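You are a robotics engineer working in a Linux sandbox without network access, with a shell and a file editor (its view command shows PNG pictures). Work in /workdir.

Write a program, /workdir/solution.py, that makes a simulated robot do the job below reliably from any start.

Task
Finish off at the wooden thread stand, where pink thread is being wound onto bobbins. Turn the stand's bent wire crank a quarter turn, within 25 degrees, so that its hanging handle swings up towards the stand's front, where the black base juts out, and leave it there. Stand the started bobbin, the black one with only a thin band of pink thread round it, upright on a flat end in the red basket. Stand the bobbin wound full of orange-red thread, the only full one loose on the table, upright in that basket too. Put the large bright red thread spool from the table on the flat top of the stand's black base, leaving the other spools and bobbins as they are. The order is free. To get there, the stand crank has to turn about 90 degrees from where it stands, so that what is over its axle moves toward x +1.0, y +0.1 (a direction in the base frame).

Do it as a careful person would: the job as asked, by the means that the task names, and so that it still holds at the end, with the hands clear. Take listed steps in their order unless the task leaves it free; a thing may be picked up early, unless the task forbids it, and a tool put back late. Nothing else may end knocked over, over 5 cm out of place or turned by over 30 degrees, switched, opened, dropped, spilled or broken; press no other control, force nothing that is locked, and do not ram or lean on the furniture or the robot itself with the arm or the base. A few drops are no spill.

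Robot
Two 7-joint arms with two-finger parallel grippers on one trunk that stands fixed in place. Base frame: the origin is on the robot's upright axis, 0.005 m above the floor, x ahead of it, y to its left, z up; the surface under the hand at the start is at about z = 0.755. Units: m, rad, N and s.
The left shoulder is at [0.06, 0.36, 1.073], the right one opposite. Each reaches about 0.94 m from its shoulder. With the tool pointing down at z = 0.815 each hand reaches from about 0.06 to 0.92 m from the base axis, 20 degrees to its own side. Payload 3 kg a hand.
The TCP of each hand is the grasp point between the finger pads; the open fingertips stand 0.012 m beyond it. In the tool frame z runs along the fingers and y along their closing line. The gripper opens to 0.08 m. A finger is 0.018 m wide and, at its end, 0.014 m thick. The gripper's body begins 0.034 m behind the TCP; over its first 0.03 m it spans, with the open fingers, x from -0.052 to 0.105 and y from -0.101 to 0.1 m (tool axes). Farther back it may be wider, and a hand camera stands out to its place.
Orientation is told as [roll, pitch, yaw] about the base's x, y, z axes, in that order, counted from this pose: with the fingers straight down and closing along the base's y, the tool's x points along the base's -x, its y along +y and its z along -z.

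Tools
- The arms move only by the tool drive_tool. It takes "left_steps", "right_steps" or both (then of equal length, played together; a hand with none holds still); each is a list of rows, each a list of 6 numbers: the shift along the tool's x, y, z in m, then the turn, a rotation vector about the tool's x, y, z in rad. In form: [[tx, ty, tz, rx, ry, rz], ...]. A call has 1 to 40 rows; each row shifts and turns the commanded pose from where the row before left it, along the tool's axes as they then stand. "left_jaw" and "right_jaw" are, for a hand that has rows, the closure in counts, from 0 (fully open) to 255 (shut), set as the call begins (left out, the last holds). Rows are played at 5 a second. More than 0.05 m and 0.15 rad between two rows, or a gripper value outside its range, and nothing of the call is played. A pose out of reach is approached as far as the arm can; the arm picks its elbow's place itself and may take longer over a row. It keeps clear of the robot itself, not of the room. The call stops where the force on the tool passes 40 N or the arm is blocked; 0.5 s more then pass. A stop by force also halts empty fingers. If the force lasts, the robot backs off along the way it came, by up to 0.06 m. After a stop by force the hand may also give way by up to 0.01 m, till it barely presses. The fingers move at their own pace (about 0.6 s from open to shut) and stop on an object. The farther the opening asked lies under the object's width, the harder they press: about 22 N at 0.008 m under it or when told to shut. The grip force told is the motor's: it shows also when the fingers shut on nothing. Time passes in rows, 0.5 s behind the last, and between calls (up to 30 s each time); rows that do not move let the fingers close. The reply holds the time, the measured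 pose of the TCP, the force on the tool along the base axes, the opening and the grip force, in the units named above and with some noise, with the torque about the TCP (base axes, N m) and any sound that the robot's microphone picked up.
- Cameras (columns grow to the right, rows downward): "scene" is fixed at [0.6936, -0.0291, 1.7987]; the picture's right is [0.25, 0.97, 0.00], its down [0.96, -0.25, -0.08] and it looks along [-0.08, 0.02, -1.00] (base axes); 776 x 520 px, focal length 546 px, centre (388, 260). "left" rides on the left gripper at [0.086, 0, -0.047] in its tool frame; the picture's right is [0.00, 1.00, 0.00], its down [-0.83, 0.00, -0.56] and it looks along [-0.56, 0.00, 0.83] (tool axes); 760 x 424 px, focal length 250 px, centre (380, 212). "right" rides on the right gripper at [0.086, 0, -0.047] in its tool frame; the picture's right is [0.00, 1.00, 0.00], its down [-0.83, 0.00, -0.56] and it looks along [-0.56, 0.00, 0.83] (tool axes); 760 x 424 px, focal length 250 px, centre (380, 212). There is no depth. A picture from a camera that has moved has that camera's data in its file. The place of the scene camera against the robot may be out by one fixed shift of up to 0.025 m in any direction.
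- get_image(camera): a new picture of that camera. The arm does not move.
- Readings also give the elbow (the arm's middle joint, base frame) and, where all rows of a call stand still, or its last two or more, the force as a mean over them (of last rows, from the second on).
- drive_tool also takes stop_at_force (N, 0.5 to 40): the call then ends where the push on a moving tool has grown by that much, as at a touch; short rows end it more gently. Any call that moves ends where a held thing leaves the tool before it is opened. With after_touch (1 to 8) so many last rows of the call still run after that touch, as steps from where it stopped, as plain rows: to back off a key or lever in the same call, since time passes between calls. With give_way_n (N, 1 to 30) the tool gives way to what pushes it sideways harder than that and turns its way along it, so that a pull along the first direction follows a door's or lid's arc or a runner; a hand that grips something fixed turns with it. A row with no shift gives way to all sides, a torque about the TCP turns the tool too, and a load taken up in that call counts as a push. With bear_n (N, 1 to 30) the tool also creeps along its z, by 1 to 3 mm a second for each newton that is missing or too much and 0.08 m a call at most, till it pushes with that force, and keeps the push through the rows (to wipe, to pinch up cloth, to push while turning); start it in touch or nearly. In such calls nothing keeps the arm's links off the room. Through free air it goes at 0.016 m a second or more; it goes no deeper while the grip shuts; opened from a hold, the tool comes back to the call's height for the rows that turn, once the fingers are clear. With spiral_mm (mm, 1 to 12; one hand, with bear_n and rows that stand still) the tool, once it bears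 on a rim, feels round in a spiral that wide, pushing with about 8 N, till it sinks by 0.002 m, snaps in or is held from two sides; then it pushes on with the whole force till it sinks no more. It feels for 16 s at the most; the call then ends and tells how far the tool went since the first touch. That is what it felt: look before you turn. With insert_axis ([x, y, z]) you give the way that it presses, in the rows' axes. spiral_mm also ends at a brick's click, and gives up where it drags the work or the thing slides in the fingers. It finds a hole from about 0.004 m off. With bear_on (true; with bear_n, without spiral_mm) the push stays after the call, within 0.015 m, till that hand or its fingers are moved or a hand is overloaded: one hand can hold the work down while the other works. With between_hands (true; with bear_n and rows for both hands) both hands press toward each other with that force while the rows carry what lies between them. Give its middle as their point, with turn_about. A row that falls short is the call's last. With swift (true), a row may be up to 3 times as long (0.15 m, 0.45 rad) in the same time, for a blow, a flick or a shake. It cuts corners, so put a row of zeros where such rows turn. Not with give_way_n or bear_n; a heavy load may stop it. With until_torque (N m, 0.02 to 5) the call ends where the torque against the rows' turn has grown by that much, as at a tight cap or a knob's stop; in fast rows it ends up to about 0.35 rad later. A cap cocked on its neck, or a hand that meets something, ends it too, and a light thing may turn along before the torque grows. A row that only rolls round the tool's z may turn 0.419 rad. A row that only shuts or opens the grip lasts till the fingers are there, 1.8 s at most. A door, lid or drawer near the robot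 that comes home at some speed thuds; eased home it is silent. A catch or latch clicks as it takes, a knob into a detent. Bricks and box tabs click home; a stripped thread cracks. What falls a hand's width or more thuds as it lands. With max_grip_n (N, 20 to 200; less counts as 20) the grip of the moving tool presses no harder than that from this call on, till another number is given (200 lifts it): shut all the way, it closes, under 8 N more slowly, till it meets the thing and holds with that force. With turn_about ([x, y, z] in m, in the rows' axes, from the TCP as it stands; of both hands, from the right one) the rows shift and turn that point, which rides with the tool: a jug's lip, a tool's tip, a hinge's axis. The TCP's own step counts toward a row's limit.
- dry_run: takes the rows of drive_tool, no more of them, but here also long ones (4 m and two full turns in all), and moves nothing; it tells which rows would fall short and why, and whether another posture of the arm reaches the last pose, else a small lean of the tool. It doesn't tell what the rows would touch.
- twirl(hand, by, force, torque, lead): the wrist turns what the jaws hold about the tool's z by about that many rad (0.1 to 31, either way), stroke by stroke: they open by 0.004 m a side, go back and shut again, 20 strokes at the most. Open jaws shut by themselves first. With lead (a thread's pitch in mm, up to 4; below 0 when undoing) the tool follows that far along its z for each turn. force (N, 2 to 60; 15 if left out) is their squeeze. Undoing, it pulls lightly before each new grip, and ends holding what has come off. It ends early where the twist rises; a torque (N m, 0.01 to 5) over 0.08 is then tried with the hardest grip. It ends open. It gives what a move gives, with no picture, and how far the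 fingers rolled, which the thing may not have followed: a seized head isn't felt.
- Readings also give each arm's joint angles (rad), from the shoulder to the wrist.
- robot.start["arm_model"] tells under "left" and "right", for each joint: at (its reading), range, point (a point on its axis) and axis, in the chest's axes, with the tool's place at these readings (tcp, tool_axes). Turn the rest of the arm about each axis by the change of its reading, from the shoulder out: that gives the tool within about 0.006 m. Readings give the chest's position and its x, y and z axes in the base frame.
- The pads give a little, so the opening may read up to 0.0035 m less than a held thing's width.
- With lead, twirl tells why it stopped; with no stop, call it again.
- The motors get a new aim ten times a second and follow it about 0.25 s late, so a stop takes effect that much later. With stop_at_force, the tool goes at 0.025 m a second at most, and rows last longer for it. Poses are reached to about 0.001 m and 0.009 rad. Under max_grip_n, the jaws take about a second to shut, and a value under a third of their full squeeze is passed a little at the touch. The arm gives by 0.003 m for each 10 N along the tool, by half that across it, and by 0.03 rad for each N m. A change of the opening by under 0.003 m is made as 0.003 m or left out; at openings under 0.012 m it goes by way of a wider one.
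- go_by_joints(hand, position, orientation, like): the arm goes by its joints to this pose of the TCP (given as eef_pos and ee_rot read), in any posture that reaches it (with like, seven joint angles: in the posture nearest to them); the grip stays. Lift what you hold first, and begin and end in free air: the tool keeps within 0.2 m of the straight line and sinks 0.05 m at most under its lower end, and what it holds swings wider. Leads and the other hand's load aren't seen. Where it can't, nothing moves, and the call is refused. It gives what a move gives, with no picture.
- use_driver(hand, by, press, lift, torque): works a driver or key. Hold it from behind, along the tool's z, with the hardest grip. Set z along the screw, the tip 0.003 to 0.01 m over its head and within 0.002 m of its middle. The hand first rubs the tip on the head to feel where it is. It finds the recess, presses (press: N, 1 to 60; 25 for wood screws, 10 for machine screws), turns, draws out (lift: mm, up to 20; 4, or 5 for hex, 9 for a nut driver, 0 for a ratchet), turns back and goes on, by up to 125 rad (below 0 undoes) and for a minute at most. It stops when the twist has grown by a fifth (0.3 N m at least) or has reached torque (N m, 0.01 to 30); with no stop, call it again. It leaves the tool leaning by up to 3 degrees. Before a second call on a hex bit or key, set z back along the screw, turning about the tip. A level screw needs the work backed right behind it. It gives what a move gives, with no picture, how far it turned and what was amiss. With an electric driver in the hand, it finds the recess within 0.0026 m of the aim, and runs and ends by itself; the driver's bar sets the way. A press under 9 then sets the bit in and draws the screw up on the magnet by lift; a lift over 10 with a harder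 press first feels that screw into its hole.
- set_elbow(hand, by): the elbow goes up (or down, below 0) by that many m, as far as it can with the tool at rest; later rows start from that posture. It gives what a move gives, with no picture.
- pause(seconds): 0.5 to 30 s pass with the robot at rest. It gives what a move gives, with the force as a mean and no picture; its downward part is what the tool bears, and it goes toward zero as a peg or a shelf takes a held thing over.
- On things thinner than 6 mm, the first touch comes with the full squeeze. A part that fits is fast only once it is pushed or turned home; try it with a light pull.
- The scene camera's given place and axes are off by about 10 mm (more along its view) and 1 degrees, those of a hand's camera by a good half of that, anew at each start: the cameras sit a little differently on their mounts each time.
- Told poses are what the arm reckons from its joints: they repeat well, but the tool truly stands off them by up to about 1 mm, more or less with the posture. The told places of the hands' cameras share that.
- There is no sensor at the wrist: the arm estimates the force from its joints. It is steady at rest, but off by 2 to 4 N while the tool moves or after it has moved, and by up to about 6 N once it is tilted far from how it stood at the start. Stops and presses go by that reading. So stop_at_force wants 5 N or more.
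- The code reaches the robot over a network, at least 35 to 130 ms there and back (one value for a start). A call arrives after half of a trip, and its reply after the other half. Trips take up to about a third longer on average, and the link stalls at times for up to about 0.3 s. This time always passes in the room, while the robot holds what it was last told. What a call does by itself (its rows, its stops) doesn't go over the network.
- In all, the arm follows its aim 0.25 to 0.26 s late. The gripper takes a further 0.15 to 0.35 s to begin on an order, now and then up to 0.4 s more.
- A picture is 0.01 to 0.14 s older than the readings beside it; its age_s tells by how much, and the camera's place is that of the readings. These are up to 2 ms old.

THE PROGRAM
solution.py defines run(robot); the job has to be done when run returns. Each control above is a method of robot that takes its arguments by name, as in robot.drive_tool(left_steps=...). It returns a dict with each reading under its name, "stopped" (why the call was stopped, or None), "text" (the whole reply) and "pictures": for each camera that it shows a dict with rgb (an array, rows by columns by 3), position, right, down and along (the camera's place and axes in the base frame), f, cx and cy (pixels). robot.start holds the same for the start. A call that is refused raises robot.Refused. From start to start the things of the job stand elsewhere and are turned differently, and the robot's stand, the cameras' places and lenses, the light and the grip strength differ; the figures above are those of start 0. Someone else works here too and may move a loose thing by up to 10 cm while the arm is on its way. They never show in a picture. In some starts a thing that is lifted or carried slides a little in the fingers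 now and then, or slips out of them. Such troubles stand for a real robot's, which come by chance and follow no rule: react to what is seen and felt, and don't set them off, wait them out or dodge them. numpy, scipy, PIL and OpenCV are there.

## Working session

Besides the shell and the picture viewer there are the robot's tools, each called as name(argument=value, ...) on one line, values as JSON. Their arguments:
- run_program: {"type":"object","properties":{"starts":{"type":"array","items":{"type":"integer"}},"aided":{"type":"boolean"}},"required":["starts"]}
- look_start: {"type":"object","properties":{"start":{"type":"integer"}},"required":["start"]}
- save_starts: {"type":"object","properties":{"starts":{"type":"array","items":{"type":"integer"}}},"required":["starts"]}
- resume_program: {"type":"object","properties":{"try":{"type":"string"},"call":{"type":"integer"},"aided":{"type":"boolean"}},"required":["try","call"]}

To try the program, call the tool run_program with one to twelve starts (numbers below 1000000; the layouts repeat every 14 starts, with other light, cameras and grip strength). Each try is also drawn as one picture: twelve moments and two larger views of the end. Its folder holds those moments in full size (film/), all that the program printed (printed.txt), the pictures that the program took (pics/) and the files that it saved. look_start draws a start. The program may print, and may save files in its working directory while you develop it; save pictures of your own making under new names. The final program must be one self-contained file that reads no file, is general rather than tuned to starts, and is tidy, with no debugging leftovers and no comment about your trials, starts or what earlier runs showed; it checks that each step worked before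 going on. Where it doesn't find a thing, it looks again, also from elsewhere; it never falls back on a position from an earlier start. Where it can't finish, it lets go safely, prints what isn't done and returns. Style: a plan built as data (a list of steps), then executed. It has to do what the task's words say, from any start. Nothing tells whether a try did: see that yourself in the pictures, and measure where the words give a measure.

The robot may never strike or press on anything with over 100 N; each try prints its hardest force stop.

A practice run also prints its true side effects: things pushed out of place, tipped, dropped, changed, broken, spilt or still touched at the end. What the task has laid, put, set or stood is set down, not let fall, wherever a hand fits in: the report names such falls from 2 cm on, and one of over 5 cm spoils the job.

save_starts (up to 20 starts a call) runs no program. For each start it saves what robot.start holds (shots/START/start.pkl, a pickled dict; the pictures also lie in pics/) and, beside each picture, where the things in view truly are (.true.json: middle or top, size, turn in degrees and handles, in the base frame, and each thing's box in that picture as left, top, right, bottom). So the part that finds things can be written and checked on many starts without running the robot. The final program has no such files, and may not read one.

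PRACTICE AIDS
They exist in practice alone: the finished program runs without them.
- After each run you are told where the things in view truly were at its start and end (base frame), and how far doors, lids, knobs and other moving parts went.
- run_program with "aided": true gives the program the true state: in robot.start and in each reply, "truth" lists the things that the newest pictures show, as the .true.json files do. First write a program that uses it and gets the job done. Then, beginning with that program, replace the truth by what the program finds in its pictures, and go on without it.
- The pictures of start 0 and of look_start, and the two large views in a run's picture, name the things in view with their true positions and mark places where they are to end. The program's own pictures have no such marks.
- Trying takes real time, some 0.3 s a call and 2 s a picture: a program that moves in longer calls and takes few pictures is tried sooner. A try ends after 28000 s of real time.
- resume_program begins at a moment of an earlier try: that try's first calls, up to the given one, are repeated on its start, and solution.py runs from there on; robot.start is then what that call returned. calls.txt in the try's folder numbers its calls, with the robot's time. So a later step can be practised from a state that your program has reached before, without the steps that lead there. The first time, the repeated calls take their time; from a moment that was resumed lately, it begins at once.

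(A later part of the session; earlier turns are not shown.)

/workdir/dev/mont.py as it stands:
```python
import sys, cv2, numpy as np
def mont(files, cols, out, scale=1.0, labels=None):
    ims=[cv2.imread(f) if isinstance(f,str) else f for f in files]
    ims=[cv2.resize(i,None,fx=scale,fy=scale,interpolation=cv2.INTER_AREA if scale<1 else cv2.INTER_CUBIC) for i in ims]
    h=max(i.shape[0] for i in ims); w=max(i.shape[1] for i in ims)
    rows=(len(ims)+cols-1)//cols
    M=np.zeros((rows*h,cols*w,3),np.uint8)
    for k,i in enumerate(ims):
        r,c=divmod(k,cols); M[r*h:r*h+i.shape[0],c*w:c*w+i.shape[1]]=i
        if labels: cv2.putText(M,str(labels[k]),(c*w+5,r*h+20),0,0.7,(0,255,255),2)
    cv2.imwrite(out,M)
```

View /workdir/dev/m1.png

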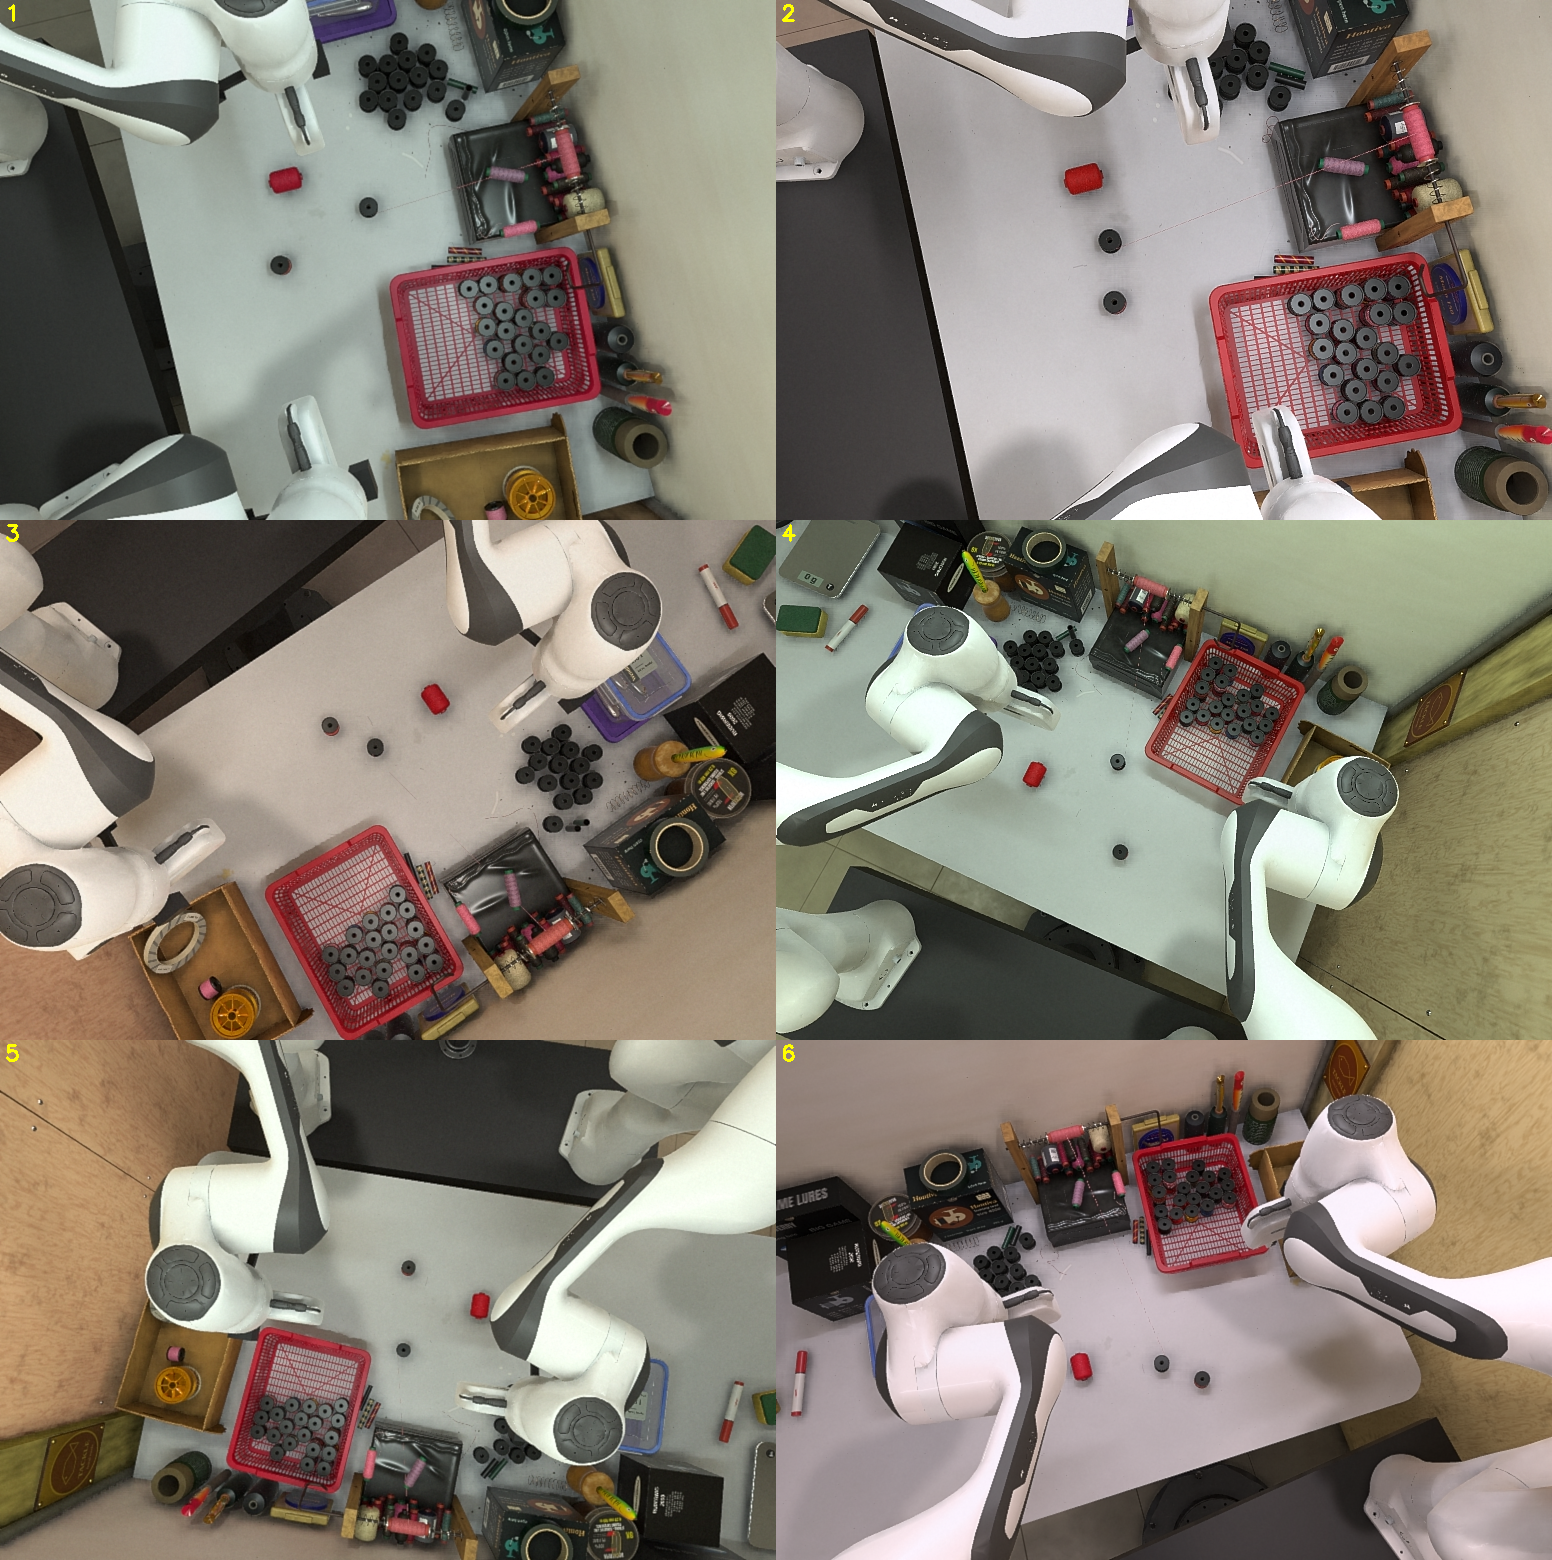

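View /workdir/dev/m2.png

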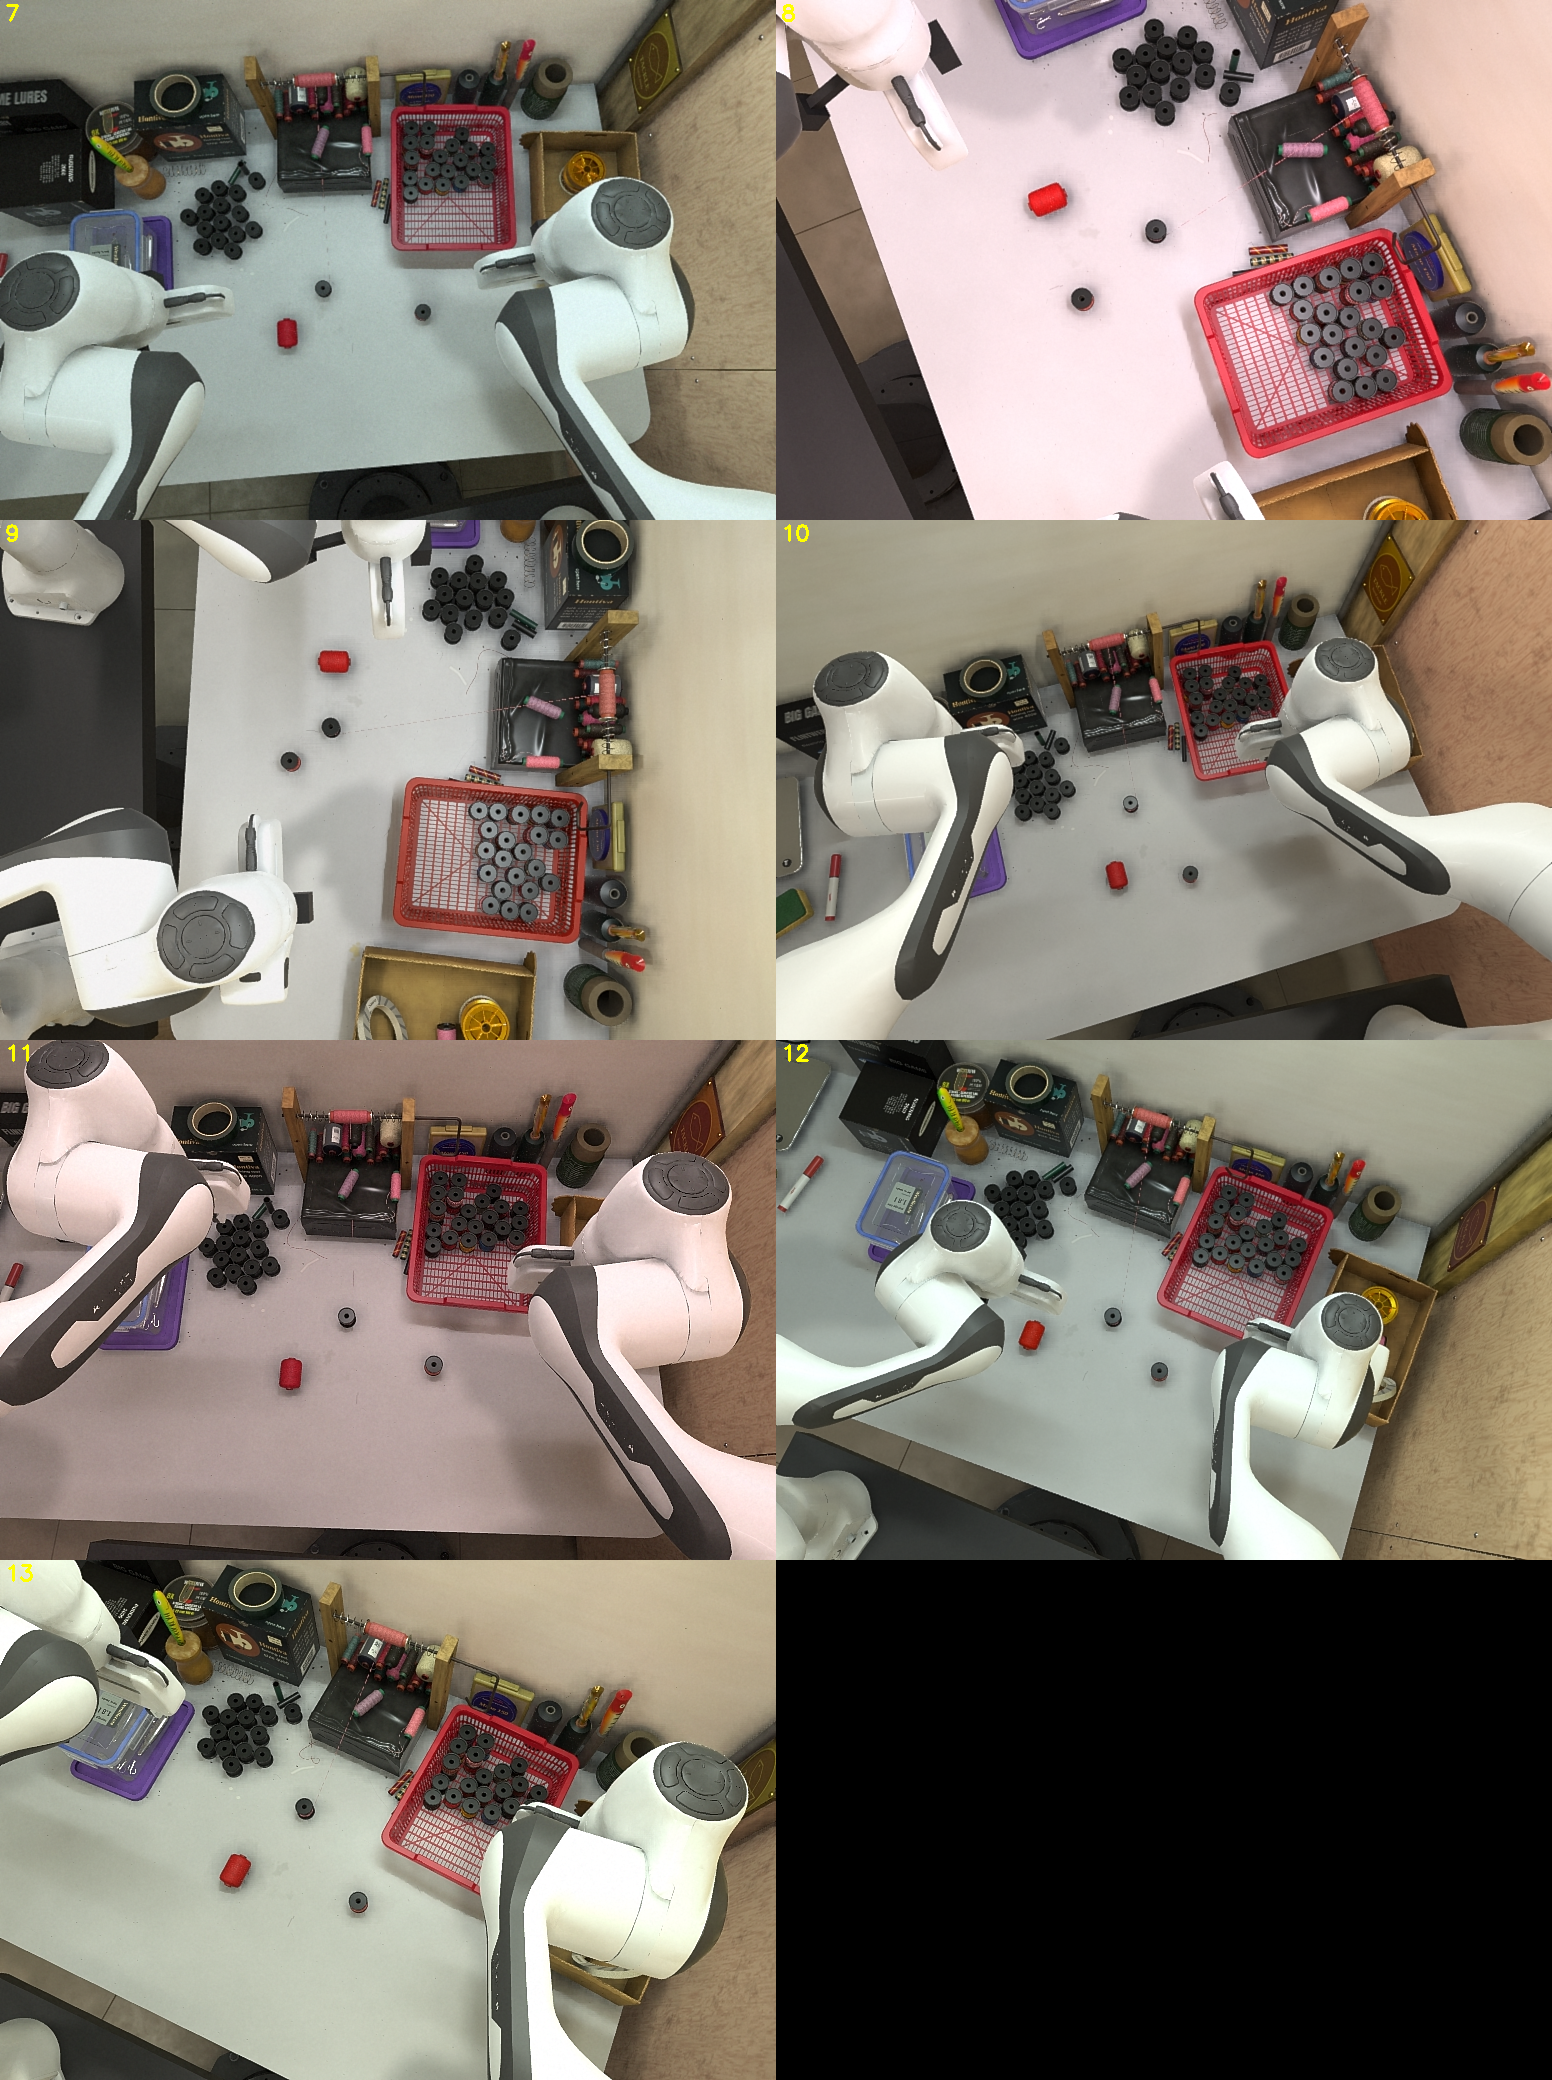

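```bash
cd /workdir; python3 - <<'E'
import sys; sys.path.insert(0,'dev')
from mont import mont
import cv2
mont([f'shots/{s}/pics/000_{c}.png' for s in range(1,5) for c in ['left','right']],2,'dev/m1.png',1.0,[f'{s}{c}' for s in range(1,5) for c in 'LR'])
a=cv2.imread('shots/2/pics/000_scene.png')[20:420,440:776]
b=cv2.imread('shots/11/pics/000_scene.png')[20:300,260:620]
c=cv2.imread('shots/13/pics/000_scene.png')[0:330,280:620]
d=cv2.imread('shots/8/pics/000_scene.png')[0:330,420:760]
mont([a,b,c,d],2,'dev/m2.png',2.4)
E
```

```text
(no output)
```

View /workdir/dev/m1.png

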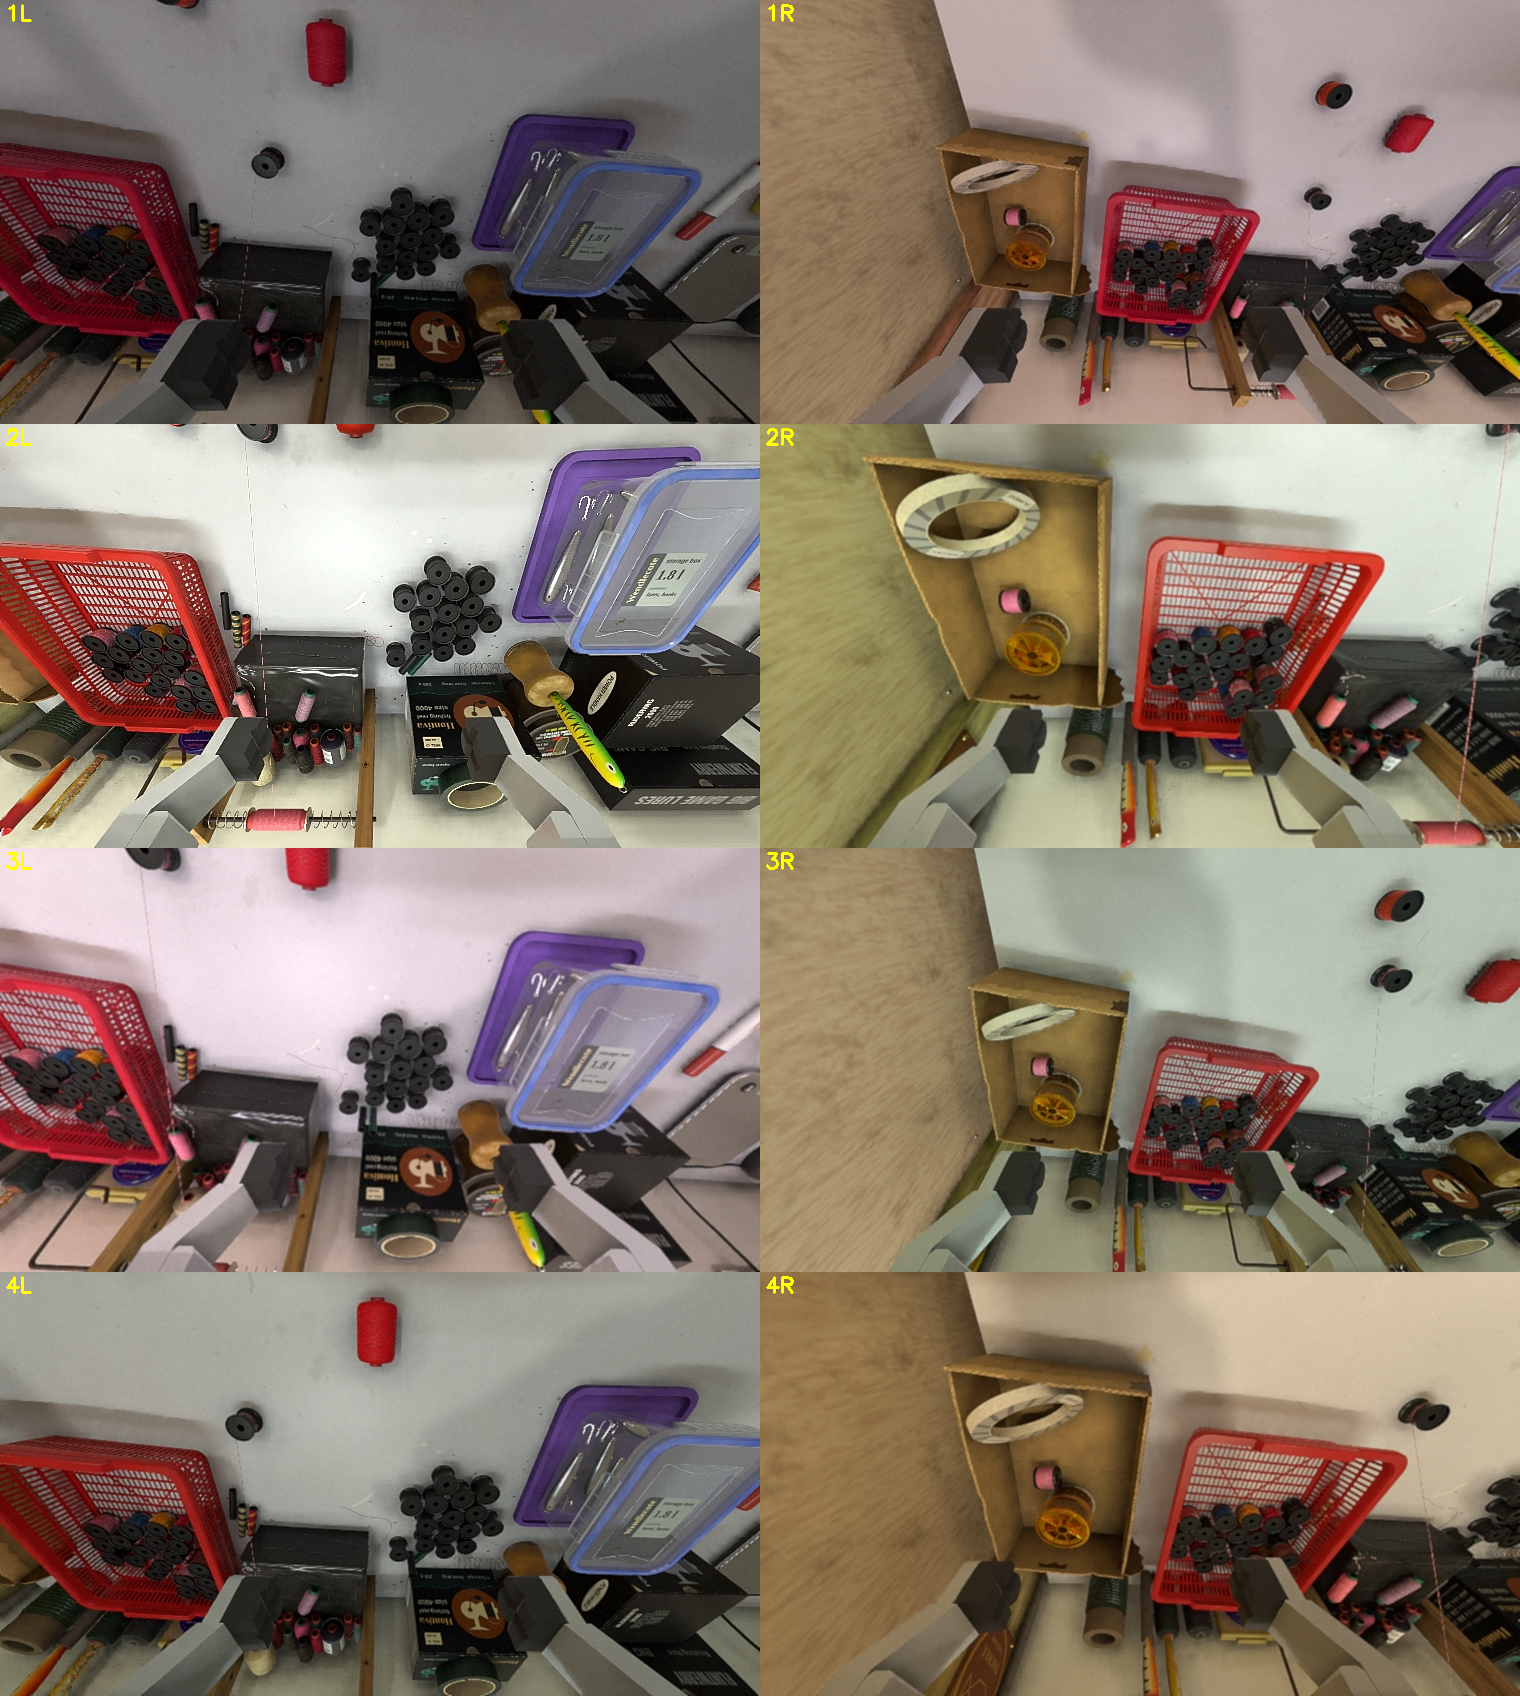

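View /workdir/dev/m2.png

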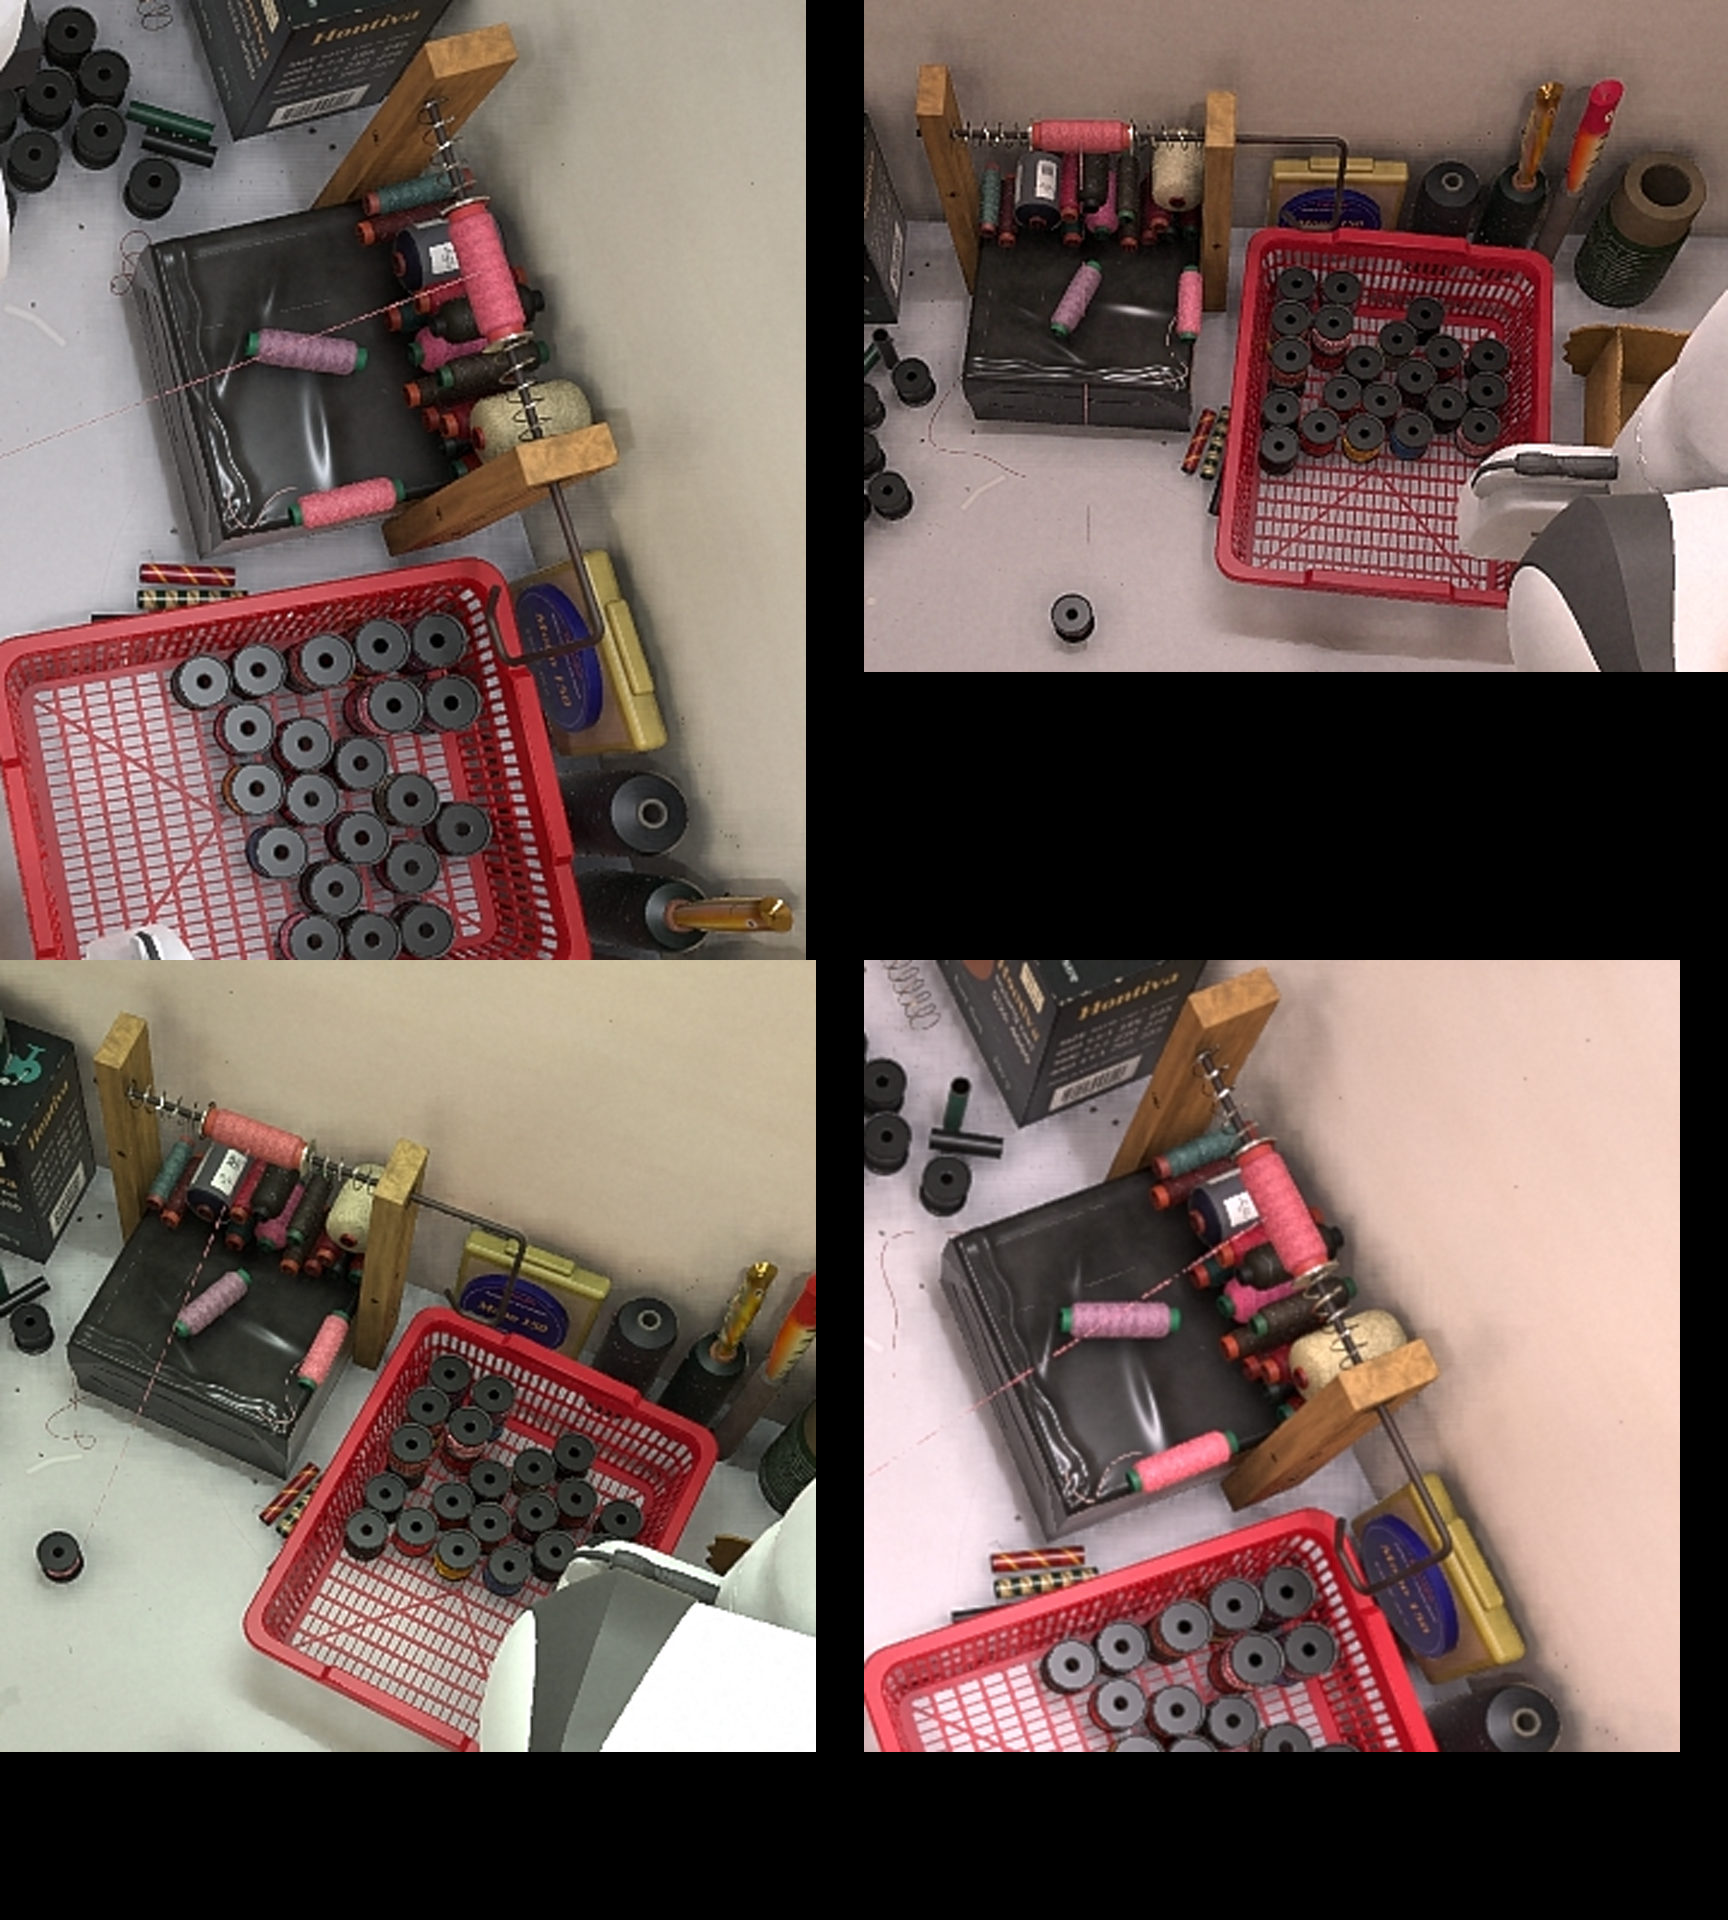

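save_starts(starts=[14,15,16,17,28,29,30,31,1003,1004,50005,777777])

```text
shots/14: start.pkl, pics/000_scene.true.json, pics/000_right.true.json, pics/000_left.true.json
shots/15: start.pkl, pics/000_scene.true.json, pics/000_right.true.json, pics/000_left.true.json
shots/16: start.pkl, pics/000_scene.true.json, pics/000_right.true.json, pics/000_left.true.json
shots/17: start.pkl, pics/000_scene.true.json, pics/000_right.true.json, pics/000_left.true.json
shots/28: start.pkl, pics/000_scene.true.json, pics/000_right.true.json, pics/000_left.true.json
shots/29: start.pkl, pics/000_scene.true.json, pics/000_right.true.json, pics/000_left.true.json
shots/30: start.pkl, pics/000_scene.true.json, pics/000_right.true.json, pics/000_left.true.json
shots/31: start.pkl, pics/000_scene.true.json, pics/000_right.true.json, pics/000_left.true.json
shots/1003: start.pkl, pics/000_scene.true.json, pics/000_right.true.json, pics/000_left.true.json
shots/1004: start.pkl, pics/000_scene.true.json, pics/000_right.true.json, pics/000_left.true.json
shots/50005: start.pkl, pics/000_scene.true.json, pics/000_right.true.json, pics/000_left.true.json
shots/777777: start.pkl, pics/000_scene.true.json, pics/000_right.true.json, pics/000_left.true.json
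```

```bash
cd /workdir; cat > dev/truth.py <<'E'
import json,sys,glob,os
def truth(s):
    T={}
    for c in ['scene','left','right']:
        for t in json.load(open(f'/workdir/shots/{s}/pics/000_{c}.true.json'))['things']:
            T.setdefault(t['name'],t)
    return T
if __name__=='__main__':
    for s in sorted(map(int,os.listdir('/workdir/shots')),key=lambda s:(s%14,s)):
        if len(sys.argv)>1 and s%14 not in map(int,sys.argv[1:]): continue
        T=truth(s)
        f=lambda n:(T[n].get('centre') or T[n].get('top'),T[n].get('tilt'),T[n].get('yaw'),T[n].get('size',[0])[0]) if n in T else None
        print(s%14,s,T['stand crank']['pivot'],T['stand crank']['now'],f('started bobbin'),f('wound bobbin'),f('large thread spool'),f('red basket'))
E
python3 dev/truth.py 0 1 2 3 9 10 11 7
```

```text
0 0 [0.92, 0.118, 0.969] 0.0 ([0.658, 0.054, 0.77], 0, -121.0, 0.034) ([0.53, -0.102, 0.77], 0, 166.0, 0.034) ([0.498, 0.171, 0.774], 90, -84.0, 0.04) ([0.806, -0.138, 0.758], None, -88.0, 0.2)
0 14 [0.92, 0.118, 0.969] 0.0 ([0.658, 0.054, 0.77], 0, -121.0, 0.034) ([0.53, -0.102, 0.77], 0, 166.0, 0.034) ([0.498, 0.171, 0.774], 90, -84.0, 0.04) ([0.806, -0.138, 0.758], None, -88.0, 0.2)
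0 28 [0.92, 0.118, 0.969] 0.0 ([0.658, 0.054, 0.77], 0, -121.0, 0.034) ([0.53, -0.102, 0.77], 0, 166.0, 0.034) ([0.498, 0.171, 0.774], 90, -84.0, 0.04) ([0.806, -0.138, 0.758], None, -88.0, 0.2)
1 1 [0.903, -0.033, 0.976] 0.0 ([0.617, 0.01, 0.777], 0, -11.0, 0.033) ([0.444, -0.036, 0.777], 0, 36.0, 0.033) ([0.498, 0.1, 0.781], 90, -95.0, 0.04) ([0.741, -0.263, 0.765], None, -99.0, 0.196)
1 15 [0.903, -0.033, 0.976] 0.0 ([0.617, 0.01, 0.777], 0, -11.0, 0.033) ([0.444, -0.036, 0.777], 0, 36.0, 0.033) ([0.498, 0.1, 0.781], 90, -95.0, 0.04) ([0.741, -0.263, 0.765], None, -99.0, 0.196)
1 29 [0.903, -0.033, 0.976] 0.0 ([0.617, 0.01, 0.777], 0, -11.0, 0.033) ([0.444, -0.036, 0.777], 0, 36.0, 0.033) ([0.498, 0.1, 0.781], 90, -95.0, 0.04) ([0.741, -0.263, 0.765], None, -99.0, 0.196)
2 2 [0.857, 0.06, 0.979] 0.0 ([0.458, 0.058, 0.779], 0, -36.0, 0.032) ([0.444, -0.031, 0.779], 0, -57.0, 0.032) ([0.443, 0.158, 0.784], 90, -90.0, 0.04) ([0.716, -0.183, 0.768], None, -94.0, 0.193)
2 16 [0.857, 0.06, 0.979] 0.0 ([0.458, 0.058, 0.779], 0, -36.0, 0.032) ([0.444, -0.031, 0.779], 0, -57.0, 0.032) ([0.443, 0.158, 0.784], 90, -90.0, 0.04) ([0.716, -0.183, 0.768], None, -94.0, 0.193)
2 30 [0.857, 0.06, 0.979] 0.0 ([0.458, 0.058, 0.779], 0, -36.0, 0.032) ([0.444, -0.031, 0.779], 0, -57.0, 0.032) ([0.443, 0.158, 0.784], 90, -90.0, 0.04) ([0.716, -0.183, 0.768], None, -94.0, 0.193)
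3 3 [0.935, -0.01, 0.967] 0.0 ([0.53, -0.014, 0.766], 0, -129.0, 0.032) ([0.446, -0.053, 0.766], 0, 19.0, 0.032) ([0.533, 0.131, 0.772], 90, -96.0, 0.04) ([0.769, -0.237, 0.755], None, -100.0, 0.188)
3 17 [0.935, -0.01, 0.967] 0.0 ([0.53, -0.014, 0.766], 0, -129.0, 0.032) ([0.446, -0.053, 0.766], 0, 19.0, 0.032) ([0.533, 0.131, 0.772], 90, -96.0, 0.04) ([0.769, -0.237, 0.755], None, -100.0, 0.188)
3 31 [0.935, -0.009, 0.967] 0.0 ([0.53, -0.014, 0.766], 0, -129.0, 0.032) ([0.446, -0.053, 0.766], 0, 19.0, 0.032) ([0.533, 0.131, 0.772], 90, -96.0, 0.04) ([0.769, -0.236, 0.755], None, -100.0, 0.188)
7 7 [0.944, -0.05, 0.974] 0.0 ([0.615, 0.009, 0.774], 0, 115.0, 0.031) ([0.534, -0.173, 0.774], 0, 17.0, 0.031) ([0.542, 0.091, 0.779], 90, -96.0, 0.04) ([0.777, -0.277, 0.763], None, -100.0, 0.186)
7 777777 [0.944, -0.05, 0.974] 0.0 ([0.615, 0.01, 0.774], 0, 115.0, 0.031) ([0.534, -0.173, 0.774], 0, 17.0, 0.031) ([0.542, 0.091, 0.779], 90, -96.0, 0.04) ([0.777, -0.276, 0.763], None, -100.0, 0.186)
9 9 [0.929, 0.025, 0.98] 0.0 ([0.513, 0.038, 0.779], 0, -176.0, 0.032) ([0.439, -0.019, 0.779], 0, -64.0, 0.032) ([0.524, 0.156, 0.784], 90, -94.0, 0.04) ([0.768, -0.205, 0.768], None, -99.0, 0.19)
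9 1003 [0.929, 0.025, 0.98] 0.0 ([0.513, 0.038, 0.779], 0, -176.0, 0.032) ([0.439, -0.019, 0.779], 0, -64.0, 0.032) ([0.524, 0.156, 0.784], 90, -94.0, 0.04) ([0.768, -0.205, 0.768], None, -99.0, 0.19)
10 10 [0.901, 0.059, 0.981] 0.0 ([0.625, 0.07, 0.78], 0, 102.0, 0.032) ([0.453, -0.025, 0.78], 0, 150.0, 0.032) ([0.48, 0.124, 0.785], 90, -85.0, 0.04) ([0.779, -0.194, 0.769], None, -90.0, 0.191)
10 1004 [0.901, 0.059, 0.981] 0.0 ([0.625, 0.07, 0.78], 0, 102.0, 0.032) ([0.453, -0.025, 0.78], 0, 150.0, 0.032) ([0.48, 0.124, 0.785], 90, -85.0, 0.04) ([0.779, -0.194, 0.769], None, -90.0, 0.191)
11 11 [0.889, 0.087, 0.977] 0.0 ([0.586, 0.079, 0.777], 0, -27.0, 0.033) ([0.504, -0.088, 0.777], 0, -92.0, 0.033) ([0.471, 0.172, 0.782], 90, -88.0, 0.04) ([0.755, -0.16, 0.765], None, -93.0, 0.195)
11 50005 [0.889, 0.087, 0.977] 0.0 ([0.586, 0.079, 0.777], 0, -27.0, 0.033) ([0.504, -0.088, 0.777], 0, -92.0, 0.033) ([0.471, 0.172, 0.782], 90, -88.0, 0.04) ([0.755, -0.16, 0.765], None, -93.0, 0.195)
```

```bash
cd /workdir; cat > dev/lib0.py <<'E'
import numpy as np, pickle, time
from scipy.spatial.transform import Rotation as Rot
R0=np.diag([-1.,1.,-1.])
def ori(roll=0,pitch=0,yaw=0): return Rot.from_euler('xyz',[roll,pitch,yaw],degrees=True).as_matrix()@R0
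class Bot:
    def __init__(s,robot):
        s.r=robot; s.last=robot.start; s.log=[]
    def pose(s,h):
        return np.array(s.last[h+'_eef_pos']), Rot.from_euler('xyz',s.last[h+'_ee_rot']).as_matrix()@R0
    def rows(s,h,wps,step=0.045,turn=0.14):
        p,R=s.pose(h); out=[]
        for q,Q in wps:
            q=np.array(q,float); rv=Rot.from_matrix(R.T@Q).as_rotvec()
            n=max(1,int(np.ceil(max(np.linalg.norm(q-p)/step,np.linalg.norm(rv)/turn))))
            d=(q-p)/n
            for i in range(n):
                out.append([*map(float,R.T@d),*map(float,rv/n)]); R=R@Rot.from_rotvec(rv/n).as_matrix()
            p=q
        return out
    def go(s,h,*wps,jaw=None,step=0.045,turn=0.14,**kw):
        rows=s.rows(h,wps,step,turn)
        for i in range(0,len(rows),40):
            a={h+'_steps':rows[i:i+40]}
            if jaw is not None: a[h+'_jaw']=jaw
            s.last=s.r.drive_tool(**a,**kw)
            if s.last['stopped']: break
        p,R=s.pose(h)
        print(h,'t',s.last['time'],'at',p.round(4),'err',((p-wps[-1][0])*1000).round(1),np.degrees(Rot.from_matrix(R@wps[-1][1].T).as_rotvec()).round(2),'F',s.last[h+'_force'],'w',s.last[h+'_width'],s.last['stopped'],list(s.last.get('pictures',{})))
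        return s.last
    def snap(s,cam,tag=''):
        r=s.r.get_image(camera=cam); s.log.append((tag,cam,r)); return r
    def save(s,name='log.pkl'): pickle.dump(s.log,open(name,'wb'))
E
cat dev/lib0.py > solution.py; cat >> solution.py <<'E'
def run(robot):
    b=Bot(robot)
    T={t['name']:t for t in robot.start['truth']} if isinstance(robot.start['truth'],list) else robot.start['truth']
    print(type(robot.start['truth']), list(T))
    h=np.array([0.921,-0.061,0.888])
    b.log.append(('start','all',robot.start))
    r=b.go('left',([0.5,0.35,1.1],ori(0,0,0)))
    print(r['text'])
    r=b.snap('scene','s'); print(r['text'], r.keys())
    for p,o in [([0.6,-0.15,1.05],(0,0,0)),([0.68,-0.15,1.0],(0,0,0)),([0.72,-0.05,1.05],(0,-20,0)),([0.78,-0.06,0.98],(0,-30,0)),([0.78,-0.16,0.98],(0,-30,0)),([0.80,-0.16,0.98],(0,-20,30)),([0.75,0.05,1.0],(0,-20,0)),([0.75,0.12,1.0],(0,-20,20)),([0.6,0.0,0.9],(0,-20,0)),([0.6,-0.1,0.9],(0,0,0))]:
        b.go('right',(p,ori(*o))); b.snap('right',str((p,o)))
    b.go('right',([0.5,-0.15,0.95],ori(0,0,0)))
    b.go('left',([0.5,0.15,1.0],ori(0,-50,-90))); b.snap('left','hand')
    b.go('right',([0.5,-0.15,0.95],ori(0,0,90))); b.snap('left','hand')
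    b.go('right',([0.5,-0.15,0.95],ori(0,0,90)),jaw=255); b.snap('left','hand'); b.snap('right','shut')
    b.save()
E
```

```text
(no output)
```

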